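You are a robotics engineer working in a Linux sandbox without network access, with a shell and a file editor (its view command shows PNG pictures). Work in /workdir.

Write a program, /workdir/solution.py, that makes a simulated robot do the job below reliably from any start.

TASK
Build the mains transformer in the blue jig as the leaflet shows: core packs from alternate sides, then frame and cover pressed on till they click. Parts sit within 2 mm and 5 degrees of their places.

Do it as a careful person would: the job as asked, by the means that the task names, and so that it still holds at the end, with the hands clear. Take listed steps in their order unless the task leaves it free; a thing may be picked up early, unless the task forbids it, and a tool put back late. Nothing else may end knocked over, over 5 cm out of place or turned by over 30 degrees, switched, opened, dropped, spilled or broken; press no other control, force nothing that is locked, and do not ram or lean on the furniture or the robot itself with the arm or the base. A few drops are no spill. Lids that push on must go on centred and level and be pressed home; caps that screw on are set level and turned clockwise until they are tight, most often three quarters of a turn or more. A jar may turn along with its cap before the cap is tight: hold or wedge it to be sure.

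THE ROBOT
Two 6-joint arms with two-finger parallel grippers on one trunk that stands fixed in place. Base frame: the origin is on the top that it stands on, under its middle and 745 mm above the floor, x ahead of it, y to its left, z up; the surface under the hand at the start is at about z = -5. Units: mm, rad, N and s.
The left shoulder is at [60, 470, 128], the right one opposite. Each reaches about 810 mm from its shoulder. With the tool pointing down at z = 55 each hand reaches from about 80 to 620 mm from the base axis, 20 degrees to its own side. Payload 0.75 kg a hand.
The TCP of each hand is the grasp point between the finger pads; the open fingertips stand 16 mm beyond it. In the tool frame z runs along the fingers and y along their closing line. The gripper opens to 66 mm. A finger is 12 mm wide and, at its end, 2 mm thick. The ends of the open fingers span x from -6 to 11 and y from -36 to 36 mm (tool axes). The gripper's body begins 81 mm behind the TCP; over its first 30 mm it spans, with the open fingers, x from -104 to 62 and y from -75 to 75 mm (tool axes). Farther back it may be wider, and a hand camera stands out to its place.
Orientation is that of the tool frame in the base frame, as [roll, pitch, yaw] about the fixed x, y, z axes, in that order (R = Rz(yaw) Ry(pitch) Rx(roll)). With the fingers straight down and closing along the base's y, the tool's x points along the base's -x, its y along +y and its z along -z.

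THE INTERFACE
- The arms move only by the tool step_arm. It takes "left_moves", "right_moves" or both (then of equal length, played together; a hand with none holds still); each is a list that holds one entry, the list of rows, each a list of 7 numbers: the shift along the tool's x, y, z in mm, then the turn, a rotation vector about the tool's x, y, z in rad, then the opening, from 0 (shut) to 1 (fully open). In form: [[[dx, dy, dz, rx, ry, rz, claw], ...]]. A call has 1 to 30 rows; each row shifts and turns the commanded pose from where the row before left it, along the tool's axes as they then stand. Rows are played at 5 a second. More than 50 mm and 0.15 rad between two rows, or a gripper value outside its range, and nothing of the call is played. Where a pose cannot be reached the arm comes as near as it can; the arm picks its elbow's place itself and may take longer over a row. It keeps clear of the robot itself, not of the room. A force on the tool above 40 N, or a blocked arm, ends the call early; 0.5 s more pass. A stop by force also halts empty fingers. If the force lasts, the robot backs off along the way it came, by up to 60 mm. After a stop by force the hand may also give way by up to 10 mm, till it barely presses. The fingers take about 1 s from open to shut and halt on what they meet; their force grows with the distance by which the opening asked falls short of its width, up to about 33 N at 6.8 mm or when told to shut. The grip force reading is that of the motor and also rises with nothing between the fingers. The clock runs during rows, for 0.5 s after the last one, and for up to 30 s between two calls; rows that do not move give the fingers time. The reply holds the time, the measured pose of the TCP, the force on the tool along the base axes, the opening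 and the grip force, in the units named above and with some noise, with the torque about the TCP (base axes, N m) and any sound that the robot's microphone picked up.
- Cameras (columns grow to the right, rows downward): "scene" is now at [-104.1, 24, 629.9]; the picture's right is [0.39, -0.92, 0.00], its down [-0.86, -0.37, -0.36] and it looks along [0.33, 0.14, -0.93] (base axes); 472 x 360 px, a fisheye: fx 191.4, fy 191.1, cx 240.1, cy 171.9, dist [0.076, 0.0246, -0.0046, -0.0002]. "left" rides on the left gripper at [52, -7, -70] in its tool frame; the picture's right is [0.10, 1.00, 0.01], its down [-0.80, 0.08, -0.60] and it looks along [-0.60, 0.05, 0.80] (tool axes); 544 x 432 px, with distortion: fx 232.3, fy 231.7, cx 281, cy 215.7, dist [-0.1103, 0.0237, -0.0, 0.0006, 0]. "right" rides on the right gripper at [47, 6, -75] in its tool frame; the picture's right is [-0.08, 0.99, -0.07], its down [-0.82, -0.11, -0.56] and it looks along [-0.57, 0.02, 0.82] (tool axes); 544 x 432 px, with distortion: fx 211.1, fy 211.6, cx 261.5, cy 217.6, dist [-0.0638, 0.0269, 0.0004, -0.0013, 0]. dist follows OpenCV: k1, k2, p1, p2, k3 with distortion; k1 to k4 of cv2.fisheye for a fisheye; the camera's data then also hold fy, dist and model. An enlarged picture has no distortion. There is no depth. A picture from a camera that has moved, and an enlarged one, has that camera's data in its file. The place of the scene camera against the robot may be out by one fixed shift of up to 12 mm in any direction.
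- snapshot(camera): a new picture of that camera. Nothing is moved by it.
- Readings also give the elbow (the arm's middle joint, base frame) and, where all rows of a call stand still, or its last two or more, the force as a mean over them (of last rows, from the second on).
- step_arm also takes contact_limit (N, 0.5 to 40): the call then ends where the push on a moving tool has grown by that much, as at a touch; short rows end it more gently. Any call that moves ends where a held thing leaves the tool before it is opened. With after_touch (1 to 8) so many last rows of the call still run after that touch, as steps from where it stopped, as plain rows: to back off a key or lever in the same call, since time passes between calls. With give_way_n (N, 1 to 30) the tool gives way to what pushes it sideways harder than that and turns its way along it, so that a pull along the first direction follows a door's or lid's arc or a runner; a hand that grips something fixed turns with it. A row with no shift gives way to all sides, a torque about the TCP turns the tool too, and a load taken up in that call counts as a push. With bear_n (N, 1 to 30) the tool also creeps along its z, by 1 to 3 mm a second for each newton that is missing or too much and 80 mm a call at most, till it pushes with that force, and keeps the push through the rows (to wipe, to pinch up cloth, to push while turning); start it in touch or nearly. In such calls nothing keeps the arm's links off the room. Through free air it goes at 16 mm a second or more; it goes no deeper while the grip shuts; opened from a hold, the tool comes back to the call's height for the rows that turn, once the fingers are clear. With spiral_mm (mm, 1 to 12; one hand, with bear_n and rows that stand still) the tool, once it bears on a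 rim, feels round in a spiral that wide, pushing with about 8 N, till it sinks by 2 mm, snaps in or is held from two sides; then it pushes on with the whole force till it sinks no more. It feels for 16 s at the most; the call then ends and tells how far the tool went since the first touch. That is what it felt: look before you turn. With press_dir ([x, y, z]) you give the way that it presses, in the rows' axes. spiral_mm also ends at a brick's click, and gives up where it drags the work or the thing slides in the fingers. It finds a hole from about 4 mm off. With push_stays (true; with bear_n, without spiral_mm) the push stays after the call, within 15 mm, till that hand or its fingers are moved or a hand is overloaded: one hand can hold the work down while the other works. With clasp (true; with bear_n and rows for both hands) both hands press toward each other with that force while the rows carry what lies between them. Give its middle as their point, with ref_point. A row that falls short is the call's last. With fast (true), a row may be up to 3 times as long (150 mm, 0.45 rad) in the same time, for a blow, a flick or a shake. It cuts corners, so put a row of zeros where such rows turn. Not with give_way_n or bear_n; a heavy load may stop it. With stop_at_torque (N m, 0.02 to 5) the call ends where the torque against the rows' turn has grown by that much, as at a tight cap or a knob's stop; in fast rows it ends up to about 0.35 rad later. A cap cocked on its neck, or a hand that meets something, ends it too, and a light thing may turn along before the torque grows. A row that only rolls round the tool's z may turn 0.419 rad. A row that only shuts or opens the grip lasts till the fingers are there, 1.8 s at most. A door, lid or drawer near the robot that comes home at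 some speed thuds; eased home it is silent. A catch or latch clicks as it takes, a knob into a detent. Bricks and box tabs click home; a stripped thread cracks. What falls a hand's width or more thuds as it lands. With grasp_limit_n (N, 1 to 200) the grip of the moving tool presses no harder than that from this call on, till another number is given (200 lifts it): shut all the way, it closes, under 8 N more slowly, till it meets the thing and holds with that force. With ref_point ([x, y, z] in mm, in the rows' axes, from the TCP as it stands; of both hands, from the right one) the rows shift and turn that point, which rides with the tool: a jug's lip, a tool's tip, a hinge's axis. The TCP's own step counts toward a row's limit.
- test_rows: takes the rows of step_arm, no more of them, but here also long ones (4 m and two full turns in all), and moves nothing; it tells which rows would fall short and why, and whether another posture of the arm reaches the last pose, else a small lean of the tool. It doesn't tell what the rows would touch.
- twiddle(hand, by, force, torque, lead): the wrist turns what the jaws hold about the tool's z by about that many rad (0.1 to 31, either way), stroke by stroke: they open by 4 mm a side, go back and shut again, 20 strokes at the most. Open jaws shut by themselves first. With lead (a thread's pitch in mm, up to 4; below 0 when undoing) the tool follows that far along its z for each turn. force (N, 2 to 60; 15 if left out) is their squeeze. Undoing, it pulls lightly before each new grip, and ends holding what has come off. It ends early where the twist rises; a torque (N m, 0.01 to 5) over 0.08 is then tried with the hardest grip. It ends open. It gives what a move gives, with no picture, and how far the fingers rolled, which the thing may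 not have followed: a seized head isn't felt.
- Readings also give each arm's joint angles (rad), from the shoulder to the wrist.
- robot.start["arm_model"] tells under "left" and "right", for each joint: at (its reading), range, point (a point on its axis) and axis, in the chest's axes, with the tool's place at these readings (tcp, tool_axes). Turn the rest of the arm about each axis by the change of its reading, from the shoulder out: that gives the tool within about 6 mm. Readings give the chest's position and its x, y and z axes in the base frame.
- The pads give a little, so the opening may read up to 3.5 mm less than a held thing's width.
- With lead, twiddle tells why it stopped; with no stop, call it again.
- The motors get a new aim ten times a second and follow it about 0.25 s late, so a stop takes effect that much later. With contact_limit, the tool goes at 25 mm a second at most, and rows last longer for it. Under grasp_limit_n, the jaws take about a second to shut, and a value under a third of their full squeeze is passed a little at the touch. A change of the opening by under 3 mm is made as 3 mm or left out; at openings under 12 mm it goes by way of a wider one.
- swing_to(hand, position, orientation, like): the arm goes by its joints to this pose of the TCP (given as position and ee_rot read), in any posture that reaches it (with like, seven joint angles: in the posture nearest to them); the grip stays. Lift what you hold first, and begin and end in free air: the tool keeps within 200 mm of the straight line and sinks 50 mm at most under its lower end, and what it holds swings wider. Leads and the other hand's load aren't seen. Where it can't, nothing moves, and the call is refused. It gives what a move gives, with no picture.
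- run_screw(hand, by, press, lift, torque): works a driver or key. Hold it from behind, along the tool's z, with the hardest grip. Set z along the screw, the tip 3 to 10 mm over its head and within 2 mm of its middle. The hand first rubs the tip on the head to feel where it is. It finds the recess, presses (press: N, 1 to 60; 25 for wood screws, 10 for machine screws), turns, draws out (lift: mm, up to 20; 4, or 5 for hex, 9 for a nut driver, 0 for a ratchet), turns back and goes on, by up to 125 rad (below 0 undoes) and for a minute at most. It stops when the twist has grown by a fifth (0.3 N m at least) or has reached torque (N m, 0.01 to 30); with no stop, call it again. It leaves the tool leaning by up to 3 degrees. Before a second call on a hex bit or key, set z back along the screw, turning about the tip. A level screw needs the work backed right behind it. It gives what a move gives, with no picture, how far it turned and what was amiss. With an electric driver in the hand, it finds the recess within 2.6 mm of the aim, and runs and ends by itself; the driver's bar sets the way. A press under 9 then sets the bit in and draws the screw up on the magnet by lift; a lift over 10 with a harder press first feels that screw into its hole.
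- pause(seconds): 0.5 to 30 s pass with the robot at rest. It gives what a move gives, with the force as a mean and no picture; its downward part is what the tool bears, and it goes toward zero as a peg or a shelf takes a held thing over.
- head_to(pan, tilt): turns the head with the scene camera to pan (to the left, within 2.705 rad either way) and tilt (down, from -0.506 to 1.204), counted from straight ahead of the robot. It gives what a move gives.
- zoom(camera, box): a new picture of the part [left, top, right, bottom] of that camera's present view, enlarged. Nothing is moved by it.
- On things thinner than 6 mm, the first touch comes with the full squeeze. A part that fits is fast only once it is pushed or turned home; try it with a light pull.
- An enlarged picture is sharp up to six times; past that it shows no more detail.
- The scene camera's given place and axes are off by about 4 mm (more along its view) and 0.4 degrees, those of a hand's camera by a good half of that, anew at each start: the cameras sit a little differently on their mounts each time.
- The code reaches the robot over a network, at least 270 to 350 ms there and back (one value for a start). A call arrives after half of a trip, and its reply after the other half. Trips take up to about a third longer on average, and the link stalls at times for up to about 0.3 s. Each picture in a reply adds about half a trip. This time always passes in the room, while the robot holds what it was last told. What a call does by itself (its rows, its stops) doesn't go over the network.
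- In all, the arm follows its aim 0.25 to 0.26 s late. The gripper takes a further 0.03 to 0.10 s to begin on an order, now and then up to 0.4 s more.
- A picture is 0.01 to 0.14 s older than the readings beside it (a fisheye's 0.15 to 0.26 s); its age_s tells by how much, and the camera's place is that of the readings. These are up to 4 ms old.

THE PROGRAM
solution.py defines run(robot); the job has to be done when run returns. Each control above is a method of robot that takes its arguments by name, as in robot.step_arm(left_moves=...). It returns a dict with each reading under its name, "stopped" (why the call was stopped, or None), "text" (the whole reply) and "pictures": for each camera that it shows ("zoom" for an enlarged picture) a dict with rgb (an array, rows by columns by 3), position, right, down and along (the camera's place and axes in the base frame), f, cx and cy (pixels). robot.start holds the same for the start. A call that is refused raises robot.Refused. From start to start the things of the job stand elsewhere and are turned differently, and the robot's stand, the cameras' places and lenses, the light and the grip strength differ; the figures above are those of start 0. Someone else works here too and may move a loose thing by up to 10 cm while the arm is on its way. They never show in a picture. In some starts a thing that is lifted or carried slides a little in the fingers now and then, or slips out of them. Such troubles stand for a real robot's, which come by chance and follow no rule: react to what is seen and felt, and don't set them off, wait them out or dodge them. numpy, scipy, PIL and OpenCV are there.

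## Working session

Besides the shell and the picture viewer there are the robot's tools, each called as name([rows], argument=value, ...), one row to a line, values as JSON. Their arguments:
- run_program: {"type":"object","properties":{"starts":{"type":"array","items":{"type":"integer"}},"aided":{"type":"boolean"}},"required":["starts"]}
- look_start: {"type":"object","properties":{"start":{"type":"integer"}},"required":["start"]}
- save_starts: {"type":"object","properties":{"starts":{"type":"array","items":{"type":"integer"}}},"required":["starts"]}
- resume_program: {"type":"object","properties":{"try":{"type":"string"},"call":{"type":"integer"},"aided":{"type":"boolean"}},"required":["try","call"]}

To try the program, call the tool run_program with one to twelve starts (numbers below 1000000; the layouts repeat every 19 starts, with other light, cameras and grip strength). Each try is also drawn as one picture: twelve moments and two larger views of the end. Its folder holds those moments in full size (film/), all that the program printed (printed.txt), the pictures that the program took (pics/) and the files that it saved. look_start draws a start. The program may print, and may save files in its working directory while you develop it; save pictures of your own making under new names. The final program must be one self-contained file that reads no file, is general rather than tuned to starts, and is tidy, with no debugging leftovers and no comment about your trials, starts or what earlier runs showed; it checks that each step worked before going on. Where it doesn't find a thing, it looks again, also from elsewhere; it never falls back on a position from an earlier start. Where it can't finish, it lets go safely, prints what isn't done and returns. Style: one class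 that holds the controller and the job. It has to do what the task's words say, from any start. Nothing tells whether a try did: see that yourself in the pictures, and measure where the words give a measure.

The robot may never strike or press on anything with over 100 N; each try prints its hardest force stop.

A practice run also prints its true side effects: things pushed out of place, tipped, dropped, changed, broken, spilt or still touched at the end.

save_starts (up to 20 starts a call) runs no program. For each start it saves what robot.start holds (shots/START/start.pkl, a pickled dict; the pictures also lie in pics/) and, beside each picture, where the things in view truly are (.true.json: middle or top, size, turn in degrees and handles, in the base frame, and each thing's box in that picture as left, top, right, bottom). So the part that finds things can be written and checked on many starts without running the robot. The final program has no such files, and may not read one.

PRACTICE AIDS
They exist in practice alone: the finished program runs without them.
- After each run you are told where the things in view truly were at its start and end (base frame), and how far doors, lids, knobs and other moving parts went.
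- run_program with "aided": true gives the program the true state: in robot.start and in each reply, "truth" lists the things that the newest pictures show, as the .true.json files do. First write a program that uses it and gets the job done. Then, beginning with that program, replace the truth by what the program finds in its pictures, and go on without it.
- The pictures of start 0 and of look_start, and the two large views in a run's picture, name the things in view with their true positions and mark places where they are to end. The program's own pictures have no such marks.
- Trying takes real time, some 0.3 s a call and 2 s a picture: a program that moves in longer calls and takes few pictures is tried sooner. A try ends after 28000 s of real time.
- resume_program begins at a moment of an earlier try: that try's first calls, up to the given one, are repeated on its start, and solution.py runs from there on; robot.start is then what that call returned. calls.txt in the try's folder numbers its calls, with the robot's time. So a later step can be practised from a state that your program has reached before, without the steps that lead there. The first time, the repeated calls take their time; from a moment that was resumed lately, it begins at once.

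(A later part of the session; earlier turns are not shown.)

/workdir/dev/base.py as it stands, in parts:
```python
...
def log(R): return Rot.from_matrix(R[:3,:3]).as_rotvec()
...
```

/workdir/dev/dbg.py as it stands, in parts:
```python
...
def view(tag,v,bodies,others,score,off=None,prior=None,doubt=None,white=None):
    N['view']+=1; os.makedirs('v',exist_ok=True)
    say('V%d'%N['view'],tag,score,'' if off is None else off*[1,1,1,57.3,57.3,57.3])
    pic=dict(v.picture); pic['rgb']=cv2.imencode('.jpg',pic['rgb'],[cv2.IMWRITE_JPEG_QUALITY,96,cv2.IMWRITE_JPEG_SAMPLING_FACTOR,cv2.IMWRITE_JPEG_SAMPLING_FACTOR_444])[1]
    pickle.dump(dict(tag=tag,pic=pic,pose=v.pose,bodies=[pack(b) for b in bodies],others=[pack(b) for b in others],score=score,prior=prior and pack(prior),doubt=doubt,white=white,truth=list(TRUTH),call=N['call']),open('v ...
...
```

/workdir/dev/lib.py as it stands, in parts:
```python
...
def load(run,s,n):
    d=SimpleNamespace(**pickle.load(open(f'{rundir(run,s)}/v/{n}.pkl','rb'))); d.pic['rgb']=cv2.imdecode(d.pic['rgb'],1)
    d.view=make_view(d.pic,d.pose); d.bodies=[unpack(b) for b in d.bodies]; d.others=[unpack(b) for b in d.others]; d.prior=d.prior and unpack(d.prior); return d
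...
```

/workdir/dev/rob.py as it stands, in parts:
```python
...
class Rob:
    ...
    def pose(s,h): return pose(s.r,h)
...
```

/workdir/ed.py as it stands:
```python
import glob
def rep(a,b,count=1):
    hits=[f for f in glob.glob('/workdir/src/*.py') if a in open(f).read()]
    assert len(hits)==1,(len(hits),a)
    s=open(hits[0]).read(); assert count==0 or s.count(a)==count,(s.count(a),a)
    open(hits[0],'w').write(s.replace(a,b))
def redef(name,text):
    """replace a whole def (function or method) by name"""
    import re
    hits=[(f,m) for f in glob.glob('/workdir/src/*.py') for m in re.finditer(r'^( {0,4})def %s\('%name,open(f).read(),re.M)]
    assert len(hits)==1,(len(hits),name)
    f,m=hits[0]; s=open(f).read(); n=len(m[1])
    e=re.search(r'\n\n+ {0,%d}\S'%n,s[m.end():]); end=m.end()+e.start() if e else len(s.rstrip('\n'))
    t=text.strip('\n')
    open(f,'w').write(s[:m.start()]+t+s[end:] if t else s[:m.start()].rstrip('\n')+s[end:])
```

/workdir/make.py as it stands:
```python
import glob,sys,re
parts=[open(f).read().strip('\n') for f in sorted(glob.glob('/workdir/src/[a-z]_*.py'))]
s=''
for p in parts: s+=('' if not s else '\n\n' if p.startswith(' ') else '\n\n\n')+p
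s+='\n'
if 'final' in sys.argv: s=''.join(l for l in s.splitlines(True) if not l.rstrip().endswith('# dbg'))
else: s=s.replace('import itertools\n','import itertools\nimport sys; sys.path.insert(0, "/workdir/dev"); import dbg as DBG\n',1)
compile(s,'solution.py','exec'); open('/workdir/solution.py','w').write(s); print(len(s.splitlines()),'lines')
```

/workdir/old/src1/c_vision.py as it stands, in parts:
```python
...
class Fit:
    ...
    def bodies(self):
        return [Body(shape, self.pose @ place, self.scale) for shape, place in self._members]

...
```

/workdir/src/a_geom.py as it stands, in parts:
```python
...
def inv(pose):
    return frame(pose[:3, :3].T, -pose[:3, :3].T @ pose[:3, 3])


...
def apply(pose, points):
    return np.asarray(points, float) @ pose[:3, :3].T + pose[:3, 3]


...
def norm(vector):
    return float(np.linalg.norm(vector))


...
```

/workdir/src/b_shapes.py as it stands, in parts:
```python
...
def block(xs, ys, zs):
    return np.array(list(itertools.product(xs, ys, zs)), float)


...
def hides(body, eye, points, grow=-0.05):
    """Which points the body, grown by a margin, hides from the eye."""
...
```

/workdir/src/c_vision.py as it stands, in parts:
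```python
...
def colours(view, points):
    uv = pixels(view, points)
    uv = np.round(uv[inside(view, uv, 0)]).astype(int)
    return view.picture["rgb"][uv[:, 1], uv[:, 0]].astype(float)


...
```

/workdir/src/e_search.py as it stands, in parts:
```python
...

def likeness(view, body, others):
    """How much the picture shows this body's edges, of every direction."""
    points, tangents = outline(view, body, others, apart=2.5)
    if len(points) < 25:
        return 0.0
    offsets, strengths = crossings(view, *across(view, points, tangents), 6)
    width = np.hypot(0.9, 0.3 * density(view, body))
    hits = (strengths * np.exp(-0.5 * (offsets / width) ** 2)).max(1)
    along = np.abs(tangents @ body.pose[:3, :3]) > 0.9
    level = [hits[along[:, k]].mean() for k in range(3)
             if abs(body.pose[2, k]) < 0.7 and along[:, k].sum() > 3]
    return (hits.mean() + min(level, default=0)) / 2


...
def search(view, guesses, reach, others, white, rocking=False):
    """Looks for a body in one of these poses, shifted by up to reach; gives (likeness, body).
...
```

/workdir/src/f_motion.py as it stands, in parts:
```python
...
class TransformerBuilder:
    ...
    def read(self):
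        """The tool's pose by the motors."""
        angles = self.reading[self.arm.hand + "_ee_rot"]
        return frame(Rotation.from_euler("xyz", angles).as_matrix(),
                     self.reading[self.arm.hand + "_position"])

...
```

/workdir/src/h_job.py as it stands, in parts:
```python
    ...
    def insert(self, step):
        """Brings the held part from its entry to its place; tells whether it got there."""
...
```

View /workdir/pics/m.png

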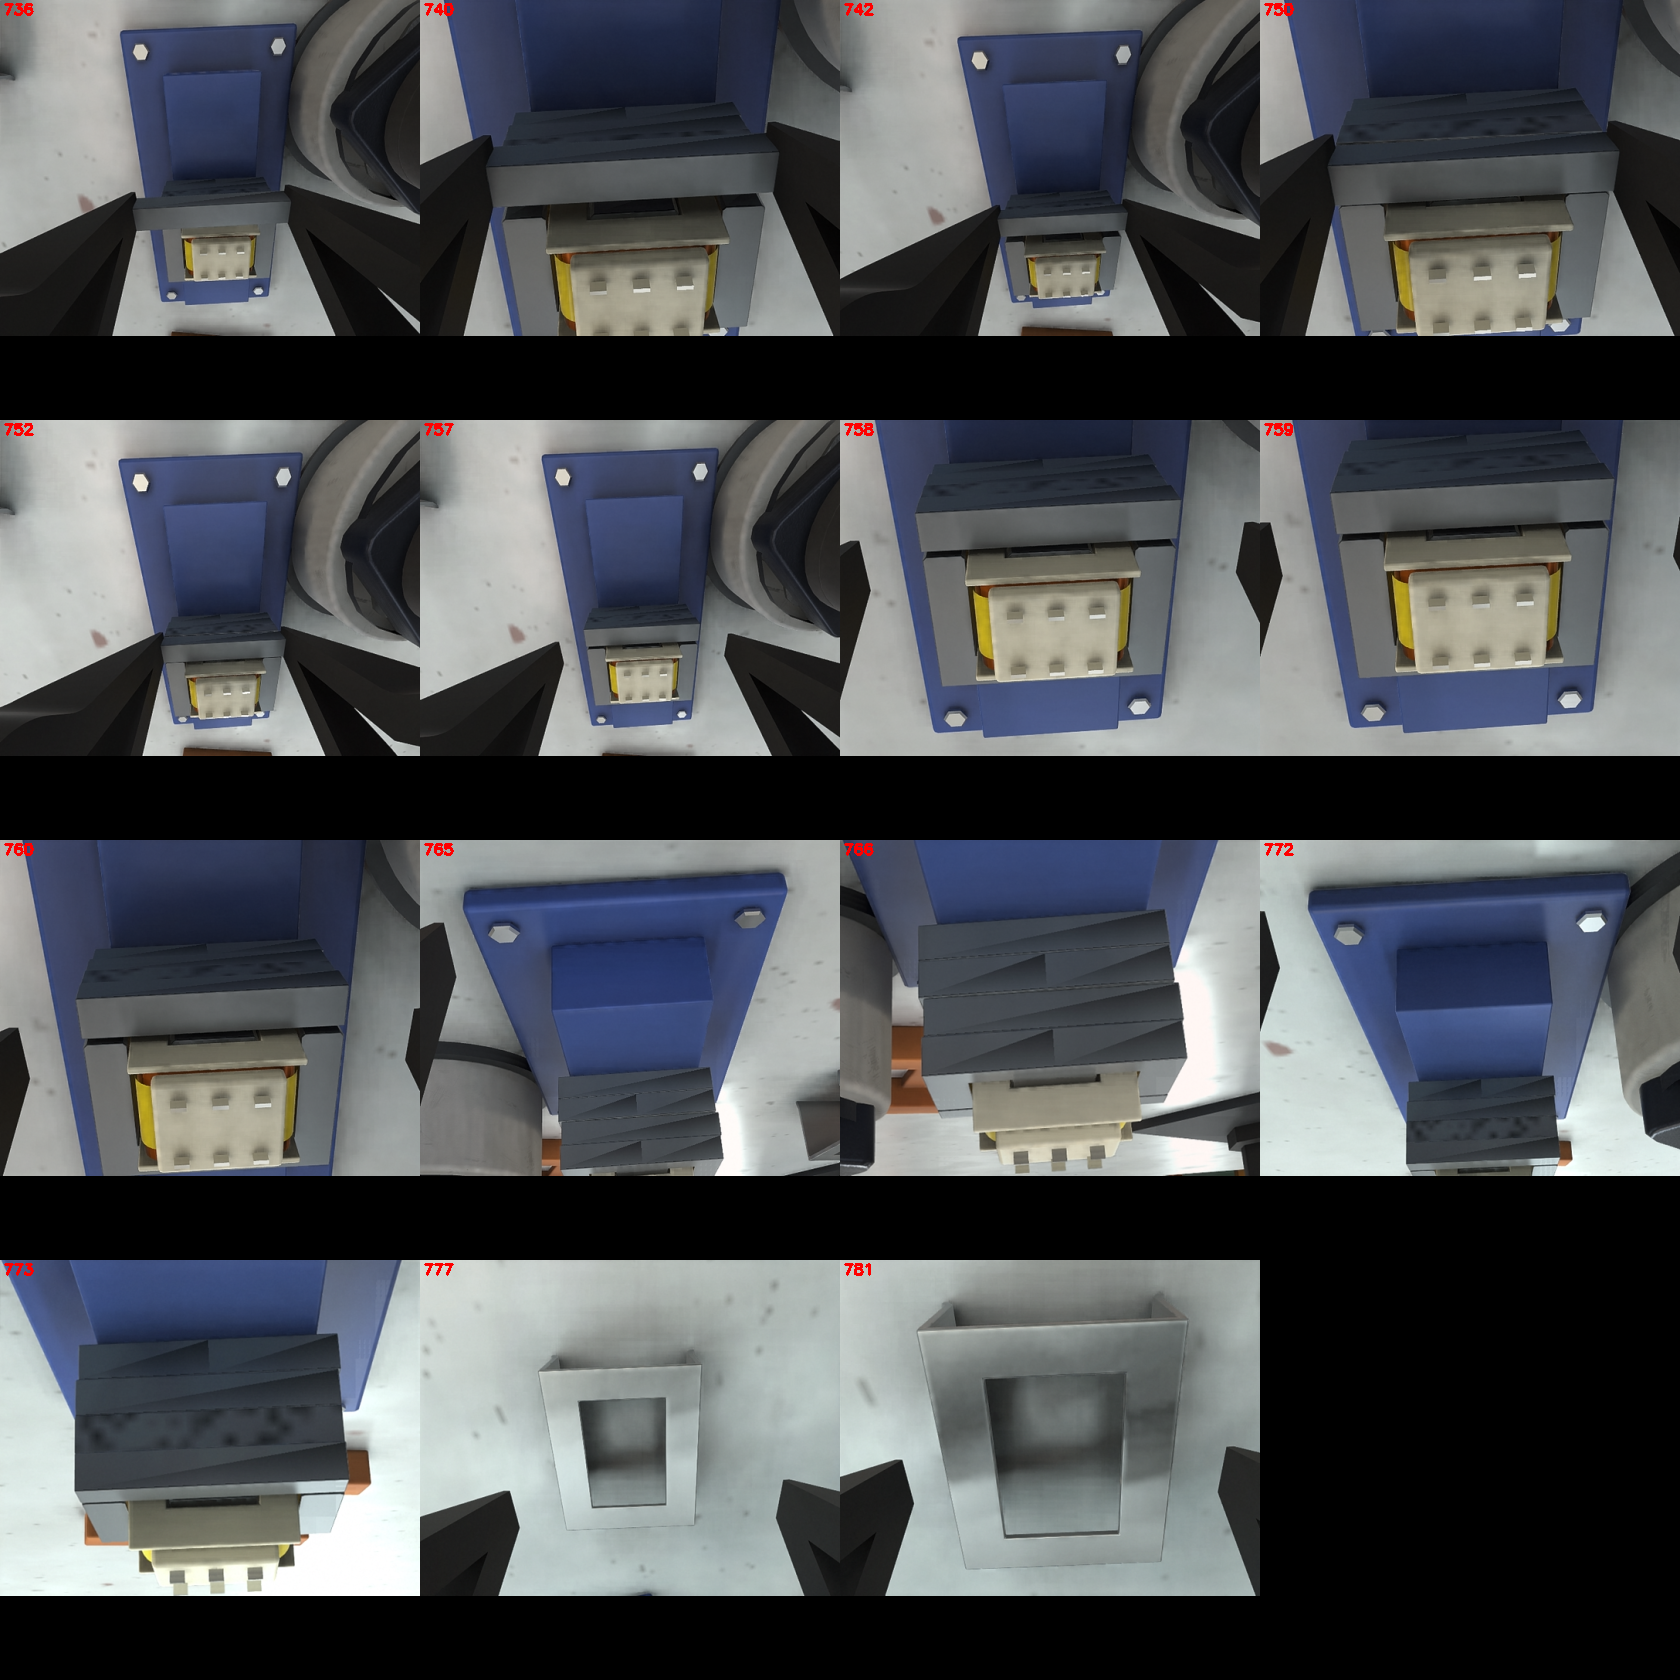

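```bash
cd /workdir && cat dev/frm.py show.py; python dev/frm.py 041 042 044 045 046 047 | cut -c1-220; python show.py 047 152 560 222 224 225 226 227 228
```

```text
import glob,re,sys,numpy as np
for f in sorted(sum([glob.glob(f'/workdir/runs/{r}_start*/log.txt') for r in sys.argv[1:]],[])):
    L=open(f).read().splitlines(); held=None; prev=''; out=None
    for l in L:
        m=re.search(r'match (frame|cover|coil|E pack|I pack)',l)
        if m: held=m[1]
        if ' lower ' in l and held=='frame':
            v=np.array(re.search(r'\[([^\]]*)\] \[[^\]]*\]$',l)[1].split(),float); F=float(l.split()[2])
            if out is None: out=[f.split('/')[-2], re.sub(' +',' ',prev.split('] ',1)[1][:30])]
            out.append('%s%.0f(%.1f)'%('F%.1f:'%F if F else '',v[2],v[0]))
        elif out: print(' '.join(out)[:230]); out=None
        prev=l
"""show.py run start width views...  (n or a-b; suffix r = raw)"""
import sys; sys.path.insert(0,'/workdir/dev')
from lib import *
run,s,w=sys.argv[1],sys.argv[2],int(sys.argv[3]); ims=[]
for a in sys.argv[4:]:
    if ':' in a: s,a=a.split(':')
    raw=a.endswith('r'); a=a.rstrip('r')
    for n in range(int(a.split('-')[0]),int(a.split('-')[-1])+1):
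        d=load(run,s,n); im=draw(d.view,[] if raw else d.bodies[:1],d.others,k=min(w/d.view.size[0],.85*w/d.view.size[1]))
        cv2.putText(im,f'{s}:{n} {d.tag} {d.score:.2f}',(3,12),0,.42,(255,0,255),1); ims.append(im)
save(tile(ims,max(1,1500//w)))
041_start52 settle 1 [-0.09 0.29 0.92 -0 35(-0.2) 30(1.1) 25(0.8) 21(0.7) 16(0.7) 12(1.0) 7(0.2) 2(0.3)
041_start53 settle 6 [-0.11 0.25 -0.06 0 36(-0.2) 30(0.1) 24(-0.7) 19(-0.1) 14(0.2) 10(0.3) 5(-0.6) 1(-0.4)
041_start54 settle 0 [ 0.14 0.26 -1.07 0 34(-0.3) 29(-0.0) F0.2:26(-0.2) F0.2:25(0.8) F0.6:26(0.1) F1.0:26(-0.7) F1.0:25(-0.9) F1.0:23(-0.5) F1.0:21(-0.8) F1.0:20(-0.3) F1.0:19(-0.8) F1.0:18(-0.7) F1.0:16(-0.3) 13(-0.7) 
041_start55 berth 2.253 [285. -35. 14 35(1.8) 31(0.1) 26(-0.2) F0.2:23(-1.9) F0.2:22(0.2) F0.6:22(-0.7) F1.0:22(0.2)
041_start55 settle 0 [-0.14 0.25 0. 0 36(-0.1) 32(-0.4) 26(0.0) 21(-0.4) 16(-0.3) 11(-0.4) 6(-0.1) 1(0.1)
041_start56 settle 7 [ 0.4 -2.43 0.8 0 33(1.6) 30(0.4) 24(0.1) 19(0.4) 15(0.1) F0.2:12(0.9) F0.6:12(1.1) F0.6:12(0.7) F1.0:11(-0.1) 9(1.4) 4(0.8) F0.2:2(0.5)
041_start58 settle 0 [ 0.28 -0.17 0.21 0 37(0.2) 33(0.1) 29(0.2) F0.2:27(-0.8) F0.2:26(0.7) F0.6:26(-0.4) F1.0:26(-0.0) F1.5:25(0.3) F1.5:24(0.8) F1.5:23(1.0) F2.3:23(-0.3) F2.3:21(0.6) F2.3:20(-0.4) F2.3:19(0.1) F3.2:19
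041_start60 settle 2 [ 0.01 -0.12 -0.32 -0 37(0.1) 33(-0.9) 27(-0.5) 22(-1.4) 18(-1.4) 13(-0.8) 7(-0.6) 2(0.0)
041_start62 settle 2 [-0.05 -0.36 0.43 -0 34(0.3) F0.2:32(0.5) F0.6:31(0.2) F1.0:31(-0.5) F1.0:29(-1.3) F1.5:29(-0.0) F1.5:29(-0.2) F1.5:27(-1.1) F2.3:27(0.2) 24(-1.2) F0.2:23(0.1) F0.2:22(0.6) F0.6:22(0.5) F1.0:21(-0.4)
041_start63 settle 1 [ 0.05 0.5 -0.26 -0 38(0.4) 34(0.7) 30(0.5) 25(0.4) 20(0.1) 16(0.4) 12(0.0) 7(-0.3) 4(0.0) F0.2:1(-0.1)
041_start64 settle 7 [-0.44 -0.24 -0.48 -0 33(0.4) 28(0.9) 25(-0.2) 19(0.5) 13(0.3) 9(0.2) 4(1.1) 0(0.4)
041_start65 settle 3 [ 0.08 -0.3 0.77 -0 33(0.2) 28(1.2) 25(1.1) F0.2:23(1.5) F0.2:22(0.6) F0.6:22(0.2) F1.0:22(-0.4) F1.5:22(0.1) F1.5:21(-0.3) F1.5:19(-1.0) F2.3:19(0.4) 17(-0.2) 13(0.4) 9(0.6) 6(0.7) 2(0.5)
041_start66 settle 4 [-0.47 -0. -0.4 -0 38(0.0) 34(-0.0) 30(0.3) 26(-0.1) 22(0.1) 16(-0.5) 12(0.5) 8(0.8) 4(-0.2) F0.2:2(0.6)
042_start68 berth 10.429 [ 300.22 -100.27  4(1.6) 1(0.6) 1(1.2) 1(0.6) 1(-0.1) 0(1.4) 0(1.4) F0.2:1(2.1) F0.6:0(-0.5) F1.0:1(0.5)
042_start68 berth 3.551 [ 300.22 -100.27  42(1.5) 35(3.0) 28(0.9) 24(0.6) 20(1.1) 14(1.6) 11(1.3) F0.2:10(1.6) F0.6:10(1.1) F1.0:9(0.6)
042_start68 settle 1 [-0.05 -0.13 0.18 0 33(0.1) 28(0.6) F0.2:26(0.7) F0.6:25(-0.1) F1.0:25(-0.3) F1.0:25(-1.3) F1.5:25(-0.1) F1.5:23(-0.4) F1.5:22(0.6) F1.5:21(-1.0) F1.5:20(0.1) F1.5:19(0.0) F1.5:18(-0.6) F2.3:17(-0.5)
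042_start71 settle 1 [ 0.24 -0.26 -0.46 0 36(0.1) 30(0.3) 25(0.1) 20(0.0) 15(0.8) 9(0.0) 4(1.0) 1(-0.2)
042_start72 berth 2.008 [315.71 2.72 13 38(-2.3) F0.2:36(0.5) F0.6:37(-0.3) F1.0:37(0.7)
042_start72 settle 3 [ 0.41 0.02 0.23 -0 35(-0.0) F0.2:33(1.2) F0.2:32(0.4) F0.6:32(0.4) F1.0:32(0.3) F1.5:32(0.5) F1.5:31(0.0) F2.3:31(-0.7) F2.3:29(-0.8) F2.3:28(0.0) F2.3:27(-0.2) F2.3:25(0.3) 22(0.4) F0.2:21(0.7) F0.
042_start73 berth 10.426 [ 215. -105.  3(1.9) -2(1.0) -1(1.0) -0(0.8) -0(0.3) F0.2:1(0.3) F0.6:1(1.4) F1.0:1(1.7)
042_start73 berth 3.339 [ 215. -105.  36(-0.0) 32(0.0) 29(1.2) F0.2:26(0.9) 24(-0.9) 20(0.2) 16(1.1) 13(1.1) 10(1.1) F0.2:10(1.8) F0.6:10(0.7) F1.0:10(0.6)
042_start73 settle 4 [ 0.36 -0.06 -0.33 0 33(-0.2) 29(0.8) 24(0.6) 19(0.4) 15(0.6) 10(0.4) 5(0.4) 1(0.3)
042_start75 settle 1 [ 0.45 0.04 -0.67 -0 34(-0.3) 30(-0.3) 27(-0.6) 22(-1.0) 18(-0.2) 14(-0.5) 9(-0.5) 5(-0.2) 2(-0.0)
042_start76 settle 7 [ 0.31 0.39 0.15 -0 35(-0.5) 31(-0.1) 27(0.4) 24(0.4) 20(-0.3) 17(0.1) 13(0.4) 10(-0.1) 6(0.6) 3(0.1) F0.2:2(0.6)
042_start77 berth 3.376 [215. 175. 17 33(1.6) 28(1.0) 22(-0.4) 16(-0.7) 10(-0.2) F0.2:10(1.6) F0.6:10(1.3) F1.0:10(0.8)
042_start77 settle 4 [-0.01 0.07 -0.19 -0 37(-0.1) F0.2:34(-1.1) F0.6:34(0.6) F1.0:34(-1.0) F1.0:33(-0.6) F1.5:33(0.3) F1.5:31(0.2) F1.5:30(0.2) F2.3:30(1.2) F2.3:28(0.4) 25(0.9) 21(-0.3) 18(-0.3) 14(-0.4) 10(0.1) 6(0.1)
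042_start78 berth 3.374 [ 75. 105. 16 35(-2.3) 30(-0.8) 26(-0.7) 21(-0.7) 17(-0.6) 10(-0.2) F0.2:9(0.5) F0.6:9(0.5) F1.0:9(0.5)
042_start78 settle 5 [-0.2 0.44 0. -0 35(-0.3) 31(-0.6) 26(-0.2) 22(-0.7) 17(0.4) 12(-0.8) 7(-0.6) 1(-0.5)
044_start112 berth 2.246 [285. -35. 14 36(0.2) 30(-0.6) 26(0.3) 18(-1.2) 14(0.9) 8(0.3) F0.2:8(0.1) F0.6:8(0.6) F1.0:8(0.9)
044_start112 settle 0 [ 0.11 -0.08 -0.6 -0 37(0.0) 31(0.2) 27(0.6) 23(0.3) 18(0.6) F0.2:15(1.2) F0.6:15(1.2) F1.0:15(0.8) F1.5:16(1.0) F2.3:15(0.8) F3.2:15(0.6) F4.4:15(0.9) F6.0:15(1.0) F8.0:15(1.4)
044_start112 settle 2 [ 0.38 -0.19 0.32 -0 36(-0.0) 30(-0.0) 24(0.6) 20(0.3) 16(1.6) F0.2:15(2.5) F0.6:16(1.9) F1.0:16(1.1) F1.5:16(1.0) F2.3:16(1.1) F3.2:16(1.1) F4.4:16(1.0) F6.0:16(1.1) F8.0:16(1.0)
044_start112 berth 2.008 [ 285. -105.  38(1.6) 33(0.5) 29(0.3) 23(-1.1) 19(0.0) 14(0.5) 10(0.1) F0.2:9(0.3) F0.6:9(0.3) F1.0:9(-0.1)
044_start112 settle 2 [ 0.07 -0.32 -1.02 -0 37(0.2) 33(0.4) 29(-0.5) 24(-0.1) 19(0.2) 14(-0.0) 9(0.2) 4(0.2) F0.2:1(0.0)
044_start113 settle 7 [-0.25 0.37 -0.1 -0 34(-0.1) 29(0.9) 24(0.7) 19(0.5) 14(0.2) 10(0.0) 4(-0.2) F0.2:1(-0.4)
044_start114 settle 7 [ 0.26 1.25 0.5 -0 34(-1.1) 30(-1.2) 26(0.1) 21(-0.7) 16(-0.6) 13(-0.2) 7(-0.8) 4(-0.2) F0.2:1(-0.2)
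044_start116 settle 7 [ 0.25 -1.27 0.47 0 34(1.0) 31(-0.1) 24(1.7) F0.2:21(-0.2) 19(-0.8) 15(-0.5) 11(-0.1) 6(-0.3) 1(-0.1)
044_start118 settle 3 [-0.22 -0.08 1.13 0 31(0.1) F0.2:30(0.3) F0.6:30(-0.6) F1.0:29(1.1) F1.0:28(0.4) F1.5:29(1.1) F1.5:28(0.4) F1.5:26(1.4) F1.5:25(0.0) F1.5:25(1.4) 22(1.1) 16(0.3) 11(0.6) 7(0.5) 3(0.1) F0.2:2(0.2)
044_start119 settle 4 [ 0.03 0.19 -0.58 0 35(-0.2) F0.2:33(0.7) F0.2:32(0.2) F0.6:32(-1.2) F0.6:32(1.5) F1.0:32(1.1) F1.5:32(1.2) F1.5:32(0.5) F1.5:31(-0.6) 28(-0.9) 23(-0.4) 19(0.3) 16(1.1) 12(0.4) 8(-0.2) 4(-0.2) F0.2:
044_start121 settle 6 [-0.21 -0.45 0.86 0 32(0.5) 27(1.6) 23(0.3) F0.2:20(0.0) F0.6:20(0.1) F0.6:19(-0.5) F0.6:18(-0.4) F1.0:18(0.1) F1.5:17(-0.4) F1.5:16(0.4) F2.3:16(1.0) F2.3:14(0.8) F2.3:12(1.1) F2.3:11(1.1) F2.3:9(1
044_start122 settle 1 [ 0.12 -0.25 -0.24 0 34(0.1) 29(1.0) 25(0.8) 22(0.2) 17(0.9) 12(0.5) 7(0.2) 3(0.2) F0.2:1(-0.0)
044_start123 settle 0 [ 0.13 -0.14 -0.34 0 38(0.1) 32(-0.6) 27(0.1) 23(0.3) 19(0.1) 15(-0.3) 11(-0.6) 7(-0.1) 2(-0.1)
045_start124 settle 1 [ 0.03 -0.47 -0.29 -0 37(0.3) 33(0.8) 29(0.7) 25(1.2) 21(1.0) 17(0.5) F0.2:16(1.1) F0.6:16(0.2) F1.0:16(0.4) F1.5:16(0.8) F2.3:16(0.4) F3.2:16(0.9) F4.4:16(0.6) F6.0:16(0.7) F8.0:15(0.8)
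045_start124 settle 1 [ 0.35 0.22 -0.12 -0 37(-0.4) 33(0.4) 29(1.3) 25(0.7) 19(1.2) F0.2:16(1.6) 14(-0.0) 10(0.5) 5(0.8) 2(0.6)
045_start131 berth 2.201 [207.43 21.11 14 37(1.4) F0.2:35(0.5) F0.6:35(-0.9) F1.0:35(0.5)
045_start131 settle 1 [ 0.27 -0.17 0.71 -0 36(-0.0) 30(0.3) 25(-0.0) F0.2:24(1.2) F0.6:25(0.7) F1.0:24(0.7) F1.5:24(0.3) F2.3:24(0.8) F3.2:24(0.8) F4.4:24(0.9) F6.0:24(1.0) F8.0:24(0.8)
045_start131 settle 2 [ 0.04 -0.16 0.59 0 36(0.1) 31(0.2) 26(0.2) F0.2:24(1.3) F0.6:24(0.9) F1.0:24(0.2) F1.5:24(0.9) F2.3:24(0.6) F3.2:24(1.1) F4.4:24(0.9) F6.0:24(1.0) F8.0:24(1.0)
045_start131 berth 2.007 [ 219.55 -157.23  36(-0.1) 31(-0.5) 26(0.9) 22(0.7) 17(0.8) 13(0.1) 9(0.6) F0.2:9(0.7) F0.6:9(0.3) F1.0:9(-0.1)
046_start137 settle 7 [-0.62 -2.56 1.11 -0 31(2.6) 27(-0.6) F0.2:27(-0.8) F0.6:27(-0.5) F1.0:27(-1.1) F1.5:27(-1.1) F2.3:29(0.4) 18(2.3) 12(0.8) 6(0.5) 0(0.8)
046_start138 settle 7 [ 0.05 0.2 -0.09 0 35(-0.2) 30(-0.2) 25(0.5) 20(0.6) 15(0.2) 10(-0.5) 5(0.5) 1(-0.4)
046_start139 settle 5 [ 0.1 0.26 0.02 -0 38(0.3) 33(-0.2) F0.2:30(0.2) F0.2:30(0.1) F0.6:29(-0.4) F1.0:29(-0.1) F1.0:27(-0.3) F1.5:28(-0.1) F2.3:27(0.4) F2.3:26(-0.5) F3.2:25(-0.6) F3.2:24(-0.6) F3.2:23(0.1) 18(-0.8) 14(
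046_start140 settle 2 [ 0.33 -0.04 -0.46 -0 33(-0.1) 30(-0.9) F0.2:27(-1.2) F0.6:27(-0.7) F0.6:25(-0.1) F1.0:25(-0.1) 22(0.9) 16(-0.5) F0.2:14(-0.9) F0.6:15(-0.8) F1.0:15(-0.4) F1.0:14(-1.2) F1.5:15(-0.4) F2.3:15(-0.6) F
046_start140 settle 1 [ 0.22 0.18 1.18 -0 32(-0.3) 27(-0.3) 21(-0.5) 16(-0.3) F0.2:14(-0.8) F0.6:15(-1.2) F1.0:15(-1.1) F1.5:15(0.7) F1.5:15(0.4) F2.3:15(-1.1) F3.2:14(-0.8) F4.4:14(-0.9) F6.0:14(-0.9) F8.0:14(-1.1)
046_start140 berth 2.080 [215. -35. 7 39(0.1) 33(-1.2) 27(-0.8) 22(-0.9) 15(-0.4) 9(-0.5) F0.2:7(-0.5) F0.6:7(-0.4) F1.0:7(0.0)
046_start140 settle 5 [ 0.24 0.08 0.39 0 33(-0.2) 28(-0.4) 24(-0.2) 20(0.1) 16(-0.0) 12(0.6) 8(0.0) F0.2:7(0.7) F0.6:8(0.3) F1.0:8(0.0) F1.0:7(0.4) F1.5:7(0.2) F1.5:6(0.3) F1.5:5(0.6) F2.3:4(0.1) F2.3:2(-0.5)
046_start141 settle 2 [-0.23 -0.16 -0.39 -0 34(0.3) 29(0.4) 25(0.6) 21(0.9) 17(0.9) 12(0.5) 8(0.1) 4(0.4) 0(0.4)
046_start142 settle 1 [ 0.21 0.14 0.18 -0 37(-0.1) 34(0.9) 29(-0.1) 25(0.3) 20(0.7) 16(0.7) 12(1.3) 8(0.9) 4(1.0) F0.2:2(1.0)
046_start143 settle 2 [ 0.11 0.24 -0.51 0 37(-0.2) 34(0.8) 29(0.8) 25(0.8) 19(-0.3) 14(0.5) 9(0.8) 4(0.6) 0(0.4)
046_start144 settle 1 [-0.27 0.16 -0.45 0 34(-0.1) 30(-0.3) 26(-0.1) 22(-1.1) 17(0.3) 12(-0.7) 9(-0.1) 4(-0.0) F0.2:1(-0.5)
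046_start145 settle 3 [-0.02 -0.14 -0.55 0 37(0.1) 33(-0.6) 29(-0.3) 24(-0.1) 21(0.3) 16(-1.2) 12(-0.3) 7(0.7) 2(-0.6)
047_start146 settle 3 [ 0.05 0.32 -0.24 -0 38(-0.3) 33(0.9) 29(0.3) 24(0.6) 20(0.4) 14(0.5) 11(0.2) 7(0.6) F0.2:7(1.1) F0.2:6(-0.1) F0.6:6(-0.8) F1.0:6(0.1) F1.0:5(-0.6) F1.0:3(-0.2) F1.5:3(-0.3) 1(-1.2)
047_start147 settle 1 [-0.31 0. 0.18 -0 38(0.2) 34(0.1) 29(1.1) 24(-0.1) 19(0.2) 14(0.2) 9(0.2) 4(-0.4) F0.2:1(-0.0)
047_start148 settle 1 [-0.03 0.38 -0.1 -0 38(-0.4) 33(-0.4) 28(0.5) 24(0.2) 20(-0.7) 15(0.2) 10(-0.0) 6(0.6) 1(-0.6)
047_start149 settle 3 [ 0.37 0.04 0.08 -0 35(-0.3) 30(-0.3) 25(0.0) 20(0.4) 14(0.7) 9(-0.1) 4(0.3) 1(0.3)
047_start150 berth 2.250 [285. -35. 13.1 36(-0.9) 31(0.5) 22(-3.0) 15(-0.4) 10(-0.1) F0.2:9(0.1) F0.6:9(-0.1) F1.0:10(0.9)
047_start150 settle 1 [-0.16 -0.19 -1.03 -0 40(0.2) 36(-0.3) 32(-0.6) 29(-0.6) 25(-1.4) 22(-0.7) 19(-0.4) F0.2:16(-0.4) F0.6:16(0.3) F1.0:16(-0.1) F1.5:16(-0.1) F2.3:15(-0.2) F2.3:14(-1.2) F3.2:14(-0.4) F3.2:12(-0.7) F3.
047_start151 settle 4 [ 0.01 0.03 -0.01 -0 36(-0.0) 32(0.7) 27(0.4) 21(0.0) 15(0.2) 10(0.3) 5(0.8) 2(0.4)
047_start152 settle 2 [-0.11 -0.3 -0.26 -0 38(0.3) 34(0.4) 31(1.0) F0.2:30(1.0) F0.2:29(-1.2) F0.6:29(-0.9) F1.0:30(-0.7) F1.5:29(-0.4) F1.5:28(-0.5) F2.3:27(-0.4) F2.3:26(0.1) F2.3:25(-0.9) F2.3:23(-0.0) F2.3:22(0.8) F3
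047_start153 settle 0 [ 0.07 -0.2 -0.14 0 40(0.2) 34(1.9) 29(0.4) 24(0.5) 20(1.0) 16(-0.8) 11(-0.1) 5(0.7) 1(0.4)
047_start154 settle 0 [-0.02 -0.01 -0.21 -0 37(0.0) 31(-0.3) 24(-0.0) 20(-0.4) 14(-0.8) 7(-0.4) 1(-0.2)
047_start155 settle 3 [-0.07 0.28 0.45 0 39(-0.2) 33(-0.7) 28(-0.6) 23(0.6) 19(-0.3) 15(-0.4) 12(-0.3) 7(-0.2) 3(-0.4) F0.2:1(-0.2)
047_start156 settle 5 [ 0.23 -0.25 -0.25 0 35(0.2) 28(1.8) F0.2:25(-0.5) F0.6:25(-0.7) F1.0:26(-1.5) 24(-0.2) 20(0.3) 14(0.3) 8(0.7) 3(1.1) F0.2:1(0.3)
047_start157 settle 7 [ 0.05 0.01 1.48 -0 36(-0.0) 33(1.7) 29(-0.2) 24(-0.3) 20(0.1) 15(-1.9) 11(-0.8) 8(-0.8) 4(0.2) F0.2:2(0.1)
```

View /workdir/pics/m.png

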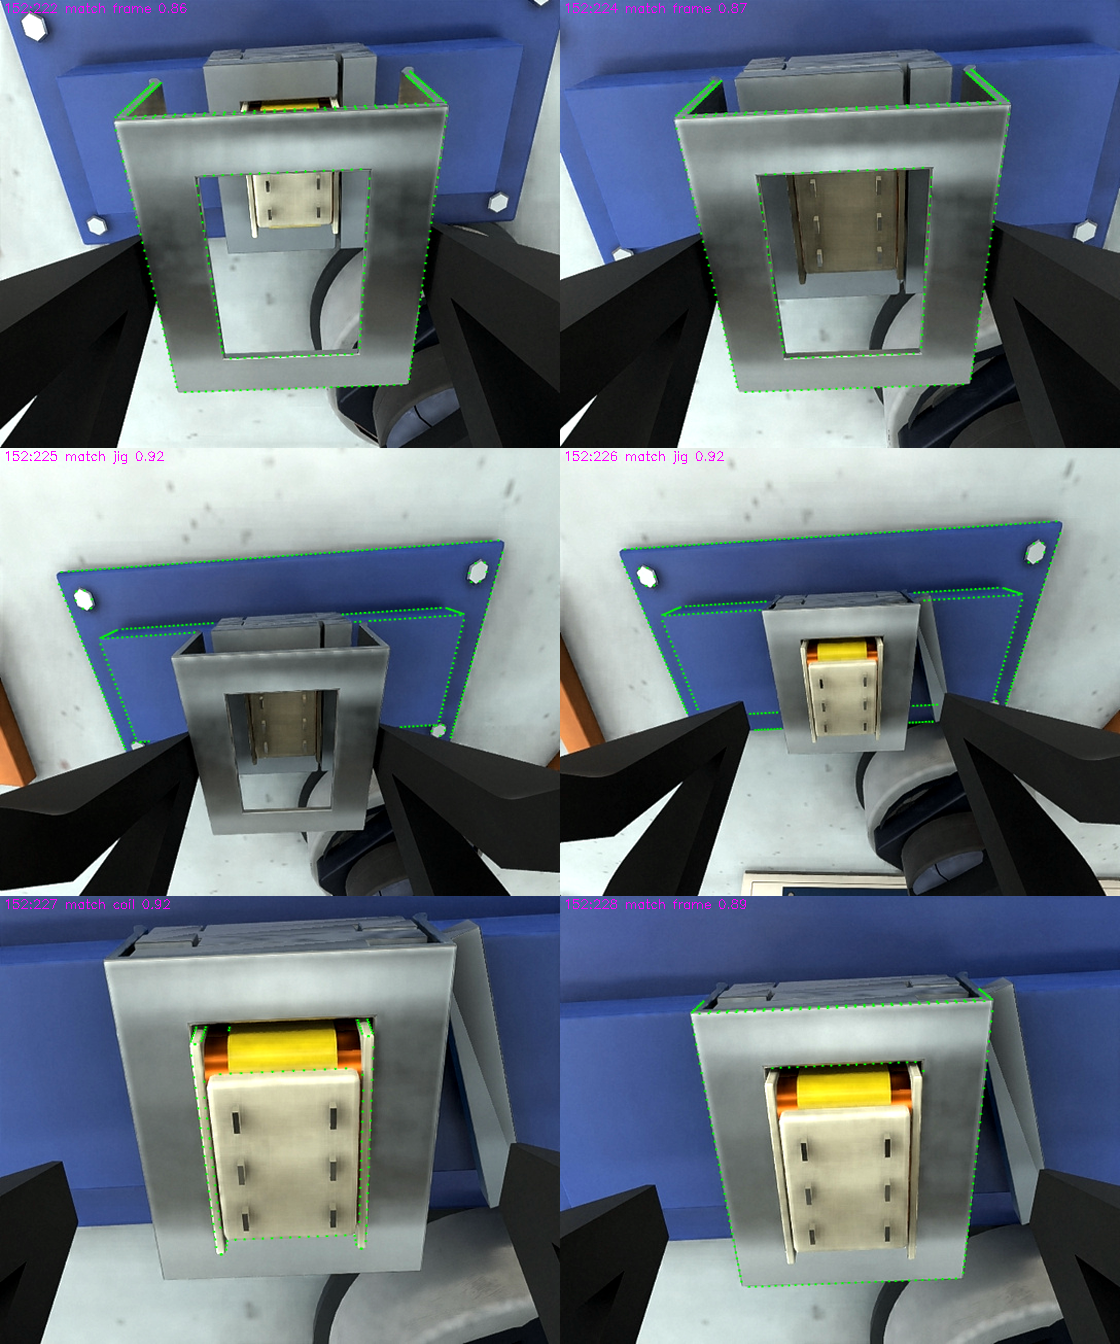

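```bash
cd /workdir && cat dev/lib.py; cat > /tmp/e4.py <<'EOF'
import sys; sys.path.insert(0,'/workdir')
from ed import *
rep('''def likeness(view, body, others):''','''def litter(view, jig, others):
    """How much of the deck (square mm) beside the core is covered by something that isn't blue."""
    xs = np.arange(29, 72)
    points = apply(jig.pose, block(np.r_[xs, -xs], range(-19, 20), [0]) * jig.scale)
    for other in others:
        points = points[~hides(other, view.pose[:3, 3], points, 2.5)]
    red, _, blue = np.log(colours(view, points) + 12).T
    return np.sum(blue - red < 0.5 * np.median(blue - red)) if len(red) else 0


def likeness(view, body, others):''')
EOF
python /tmp/e4.py; python make.py; cat > dev/lit.py <<'EOF'
import sys; sys.path.insert(0,'/workdir/dev')
from lib import *
import glob,re
res=[]
for f in sorted(glob.glob('/workdir/runs/04[1-7]_start*/log.txt')):
    run,s=re.search(r'(\d+)_start(\d+)',f).groups(); L=open(f).read().splitlines(); part=None; out=[]
    for l in L:
        m=re.search(r'CHECKPOINT (coil|E pack|I pack|frame|cover)',l)
        if m: part=m[1]
        m=re.search(r'V(\d+) match jig (\S+)',l)
        if m and part in('frame',) and float(m[2])>.55:
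            try: d=load(run,s,int(m[1]))
            except FileNotFoundError: continue
            if any(b.shape.name=='frame' and np.linalg.norm(b.pose[:2,3]-d.bodies[0].pose[:2,3])<10 for b in d.others):
                fix=d.bodies[0].pose@S.inv(d.prior.pose)
                out.append(int(S.litter(d.view,d.bodies[0],d.others)))
    print(run,s,out,end=' | ')
EOF
python dev/lit.py
```

```text
import glob,pickle,json,time,sys,os
exec(compile(''.join(l for f in sorted(glob.glob('/workdir/src/[a-z]_*.py')) for l in open(f) if not l.rstrip().endswith('# dbg')),'src','exec'))
from base import save,tile,start,truth,AB,loadpic
from base import pose as rpose
np.set_printoptions(precision=2,suppress=True,linewidth=170)
SH={s.name:s for s in (*RESTS,JIG,COIL,E_PACK,I_PACK,FRAME,COVER,LEAFLET,STAND,POLE.shape)}
def draw(view,bodies,others=(),k=1.0,stretch=True,col=(0,255,0),im=None):
    if im is None:
        im=view.picture['rgb'].astype(float)
        if stretch:
            lo,hi=np.percentile(im,[0.5,99.5]); im=(im-lo)/(hi-lo+1e-9)*255
        im=cv2.resize(np.clip(im,0,255).astype(np.uint8),None,fx=k,fy=k,interpolation=cv2.INTER_CUBIC if k>1 else cv2.INTER_AREA)
    for b in bodies:
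        P,T=outline(view,b,others)
        for u in (pixels(view,P)+.5)*k-.5: cv2.circle(im,(int(u[0]*16),int(u[1]*16)),9,col,-1,cv2.LINE_AA,4)
    return im
def unpack(p): return Body(SH[p[0]] if isinstance(p[0],str) else fingers_shape(p[0][1]),p[1],p[2])
def rundir(run,s): return glob.glob(f'/workdir/runs/{int(run):03d}_*start{s}')[0]
def load(run,s,n):
    d=SimpleNamespace(**pickle.load(open(f'{rundir(run,s)}/v/{n}.pkl','rb'))); d.pic['rgb']=cv2.imdecode(d.pic['rgb'],1)
    d.view=make_view(d.pic,d.pose); d.bodies=[unpack(b) for b in d.bodies]; d.others=[unpack(b) for b in d.others]; d.prior=d.prior and unpack(d.prior); return d
def plot(series,title='',lim=None,size=(250,250)):
    im=np.full((size[1],size[0],3),255,np.uint8); P=np.concatenate([np.c_[x,y] for x,y in series])
    lo,hi=map(np.array,lim or (P.min(0),P.max(0)))
    f=lambda p:np.c_[(p[:,0]-lo[0])/(hi[0]-lo[0]+1e-9)*(size[0]-10)+5,size[1]-5-(p[:,1]-lo[1])/(hi[1]-lo[1]+1e-9)*(size[1]-10)]
    z=f(np.zeros((1,2)))[0].astype(int); cv2.line(im,(0,int(z[1])),(size[0],int(z[1])),(200,200,200)); cv2.line(im,(int(z[0]),0),(int(z[0]),size[1]),(200,200,200))
    for (x,y),c in zip(series,[(220,0,0),(0,150,0),(0,0,220),(0,0,0),(200,120,0),(150,0,150)]):
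        u=f(np.c_[x,y]); cv2.polylines(im,[(u*16).astype(np.int32)],False,c,1,cv2.LINE_AA,4)
        for p in u: cv2.circle(im,(int(p[0]),int(p[1])),1,c,-1)
    cv2.putText(im,title,(3,12),0,.42,(0,0,0),1); cv2.rectangle(im,(0,0),(size[0]-1,size[1]-1),(0,0,0)); return im
def builder(run,s,call=None):
    """a builder restored from a checkpoint (the last one by default), without a robot"""
    fs=sorted(glob.glob(rundir(run,s)+'/ck/*.pkl'),key=lambda f:int(os.path.basename(f)[:-4]))
    f=fs[-1] if call is None else fs[0] if call==0 else rundir(run,s)+f'/ck/{call}.pkl'
    def dec(x):
        if isinstance(x,tuple) and len(x)==4 and isinstance(x[0],str) and x[0]=='BODY': return Body(SH[x[1]],x[2],x[3])
        return [dec(y) for y in x] if isinstance(x,list) else x
    b=TransformerBuilder.__new__(TransformerBuilder); b.__dict__.update({k:dec(v) for k,v in pickle.load(open(f,'rb')).items()}); return b
import re
def ids(run,s,tag): return [int(m[1]) for l in open(rundir(run,s)+'/log.txt') for m in [re.search(r'V(\d+) '+tag,l)] if m]
U=np.array([1,1,1,57.3,57.3,57.3])
def crop(view,b,others,w=500,h=500,bodies=None):
    uv=pixels(view,corners(b)); lo=np.maximum(uv.min(0)-10,0); hi=uv.max(0)+10; k=min(w/(hi-lo)[0],h/(hi-lo)[1])
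    return np.ascontiguousarray(draw(view,[b] if bodies is None else bodies,others,k=k)[int(lo[1]*k):int(hi[1]*k),int(lo[0]*k):int(hi[0]*k)])
2363 linesTraceback (most recent call last):
  File "/workdir/dev/lit.py", line 15, in <module>
    fix=d.bodies[0].pose@S.inv(d.prior.pose)
                         ^
NameError: name 'S' is not defined. Did you mean: 's'?
```

```bash
cd /workdir && sed -i '/fix=d.bodies/d; s/S\.litter/litter/' dev/lit.py && python dev/lit.py
```

```text
041 52 [0, 0, 0] | 041 53 [0, 0, 0] | 041 54 [0, 0, 0] | 041 55 [0, 0, 0] | 041 56 [0, 0, 0] | 041 58 [0, 0, 0] | 041 60 [0, 0, 0] | 041 62 [0, 0, 0] | 041 63 [0, 0, 0] | 041 64 [0, 0, 0] | 041 65 [0, 0, 0] | 041 66 [0, 0, 0] | 042 67 [] | 042 68 [0, 0, 0] | 042 69 [] | 042 70 [] | 042 71 [0, 0, 0] | 042 72 [0, 0, 0] | 042 73 [0, 0, 0] | 042 74 [] | 042 75 [0, 0, 0] | 042 76 [0, 0, 0] | 042 77 [0, 0, 0] | 042 78 [0, 0, 0] | 044 112 [0, 0, 0, 0, 0, 0, 0] | 044 113 [0, 0, 0] | 044 114 [0, 0, 0] | 044 115 [] | 044 116 [0, 0, 0] | 044 117 [] | 044 118 [0, 0, 0] | 044 119 [0, 0, 0] | 044 120 [] | 044 121 [0, 0, 0] | 044 122 [0, 0, 0] | 044 123 [0, 0, 0] | 045 124 [0, 0, 0, 0, 0] | 045 125 [] | 045 126 [] | 045 127 [] | 045 128 [] | 045 129 [] | 045 130 [] | 045 131 [6, 0, 0, 0] | 045 132 [] | 045 133 [] | 045 134 [] | 045 135 [] | 046 136 [] | 046 137 [0, 0, 332] | 046 138 [0, 0, 0] | 046 139 [0, 0, 0] | 046 140 [16, 0, 0, 0, 0, 0, 0] | 046 141 [0, 0, 0] | 046 142 [0, 0, 0] | 046 143 [0, 0, 0] | 046 144 [0, 0, 0] | 046 145 [0, 0, 0] | 047 146 [0, 0, 0] | 047 147 [0, 0, 0] | 047 148 [0, 0, 0] | 047 149 [0, 0, 0] | 047 150 [0, 0, 0] | 047 151 [0, 0, 0] | 047 152 [0, 0, 215] | 047 153 [0, 0, 0] | 047 154 [0, 0, 0] | 047 155 [0, 0, 0] | 047 156 [0, 0, 0] | 047 157 [0, 0, 0] | 
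```

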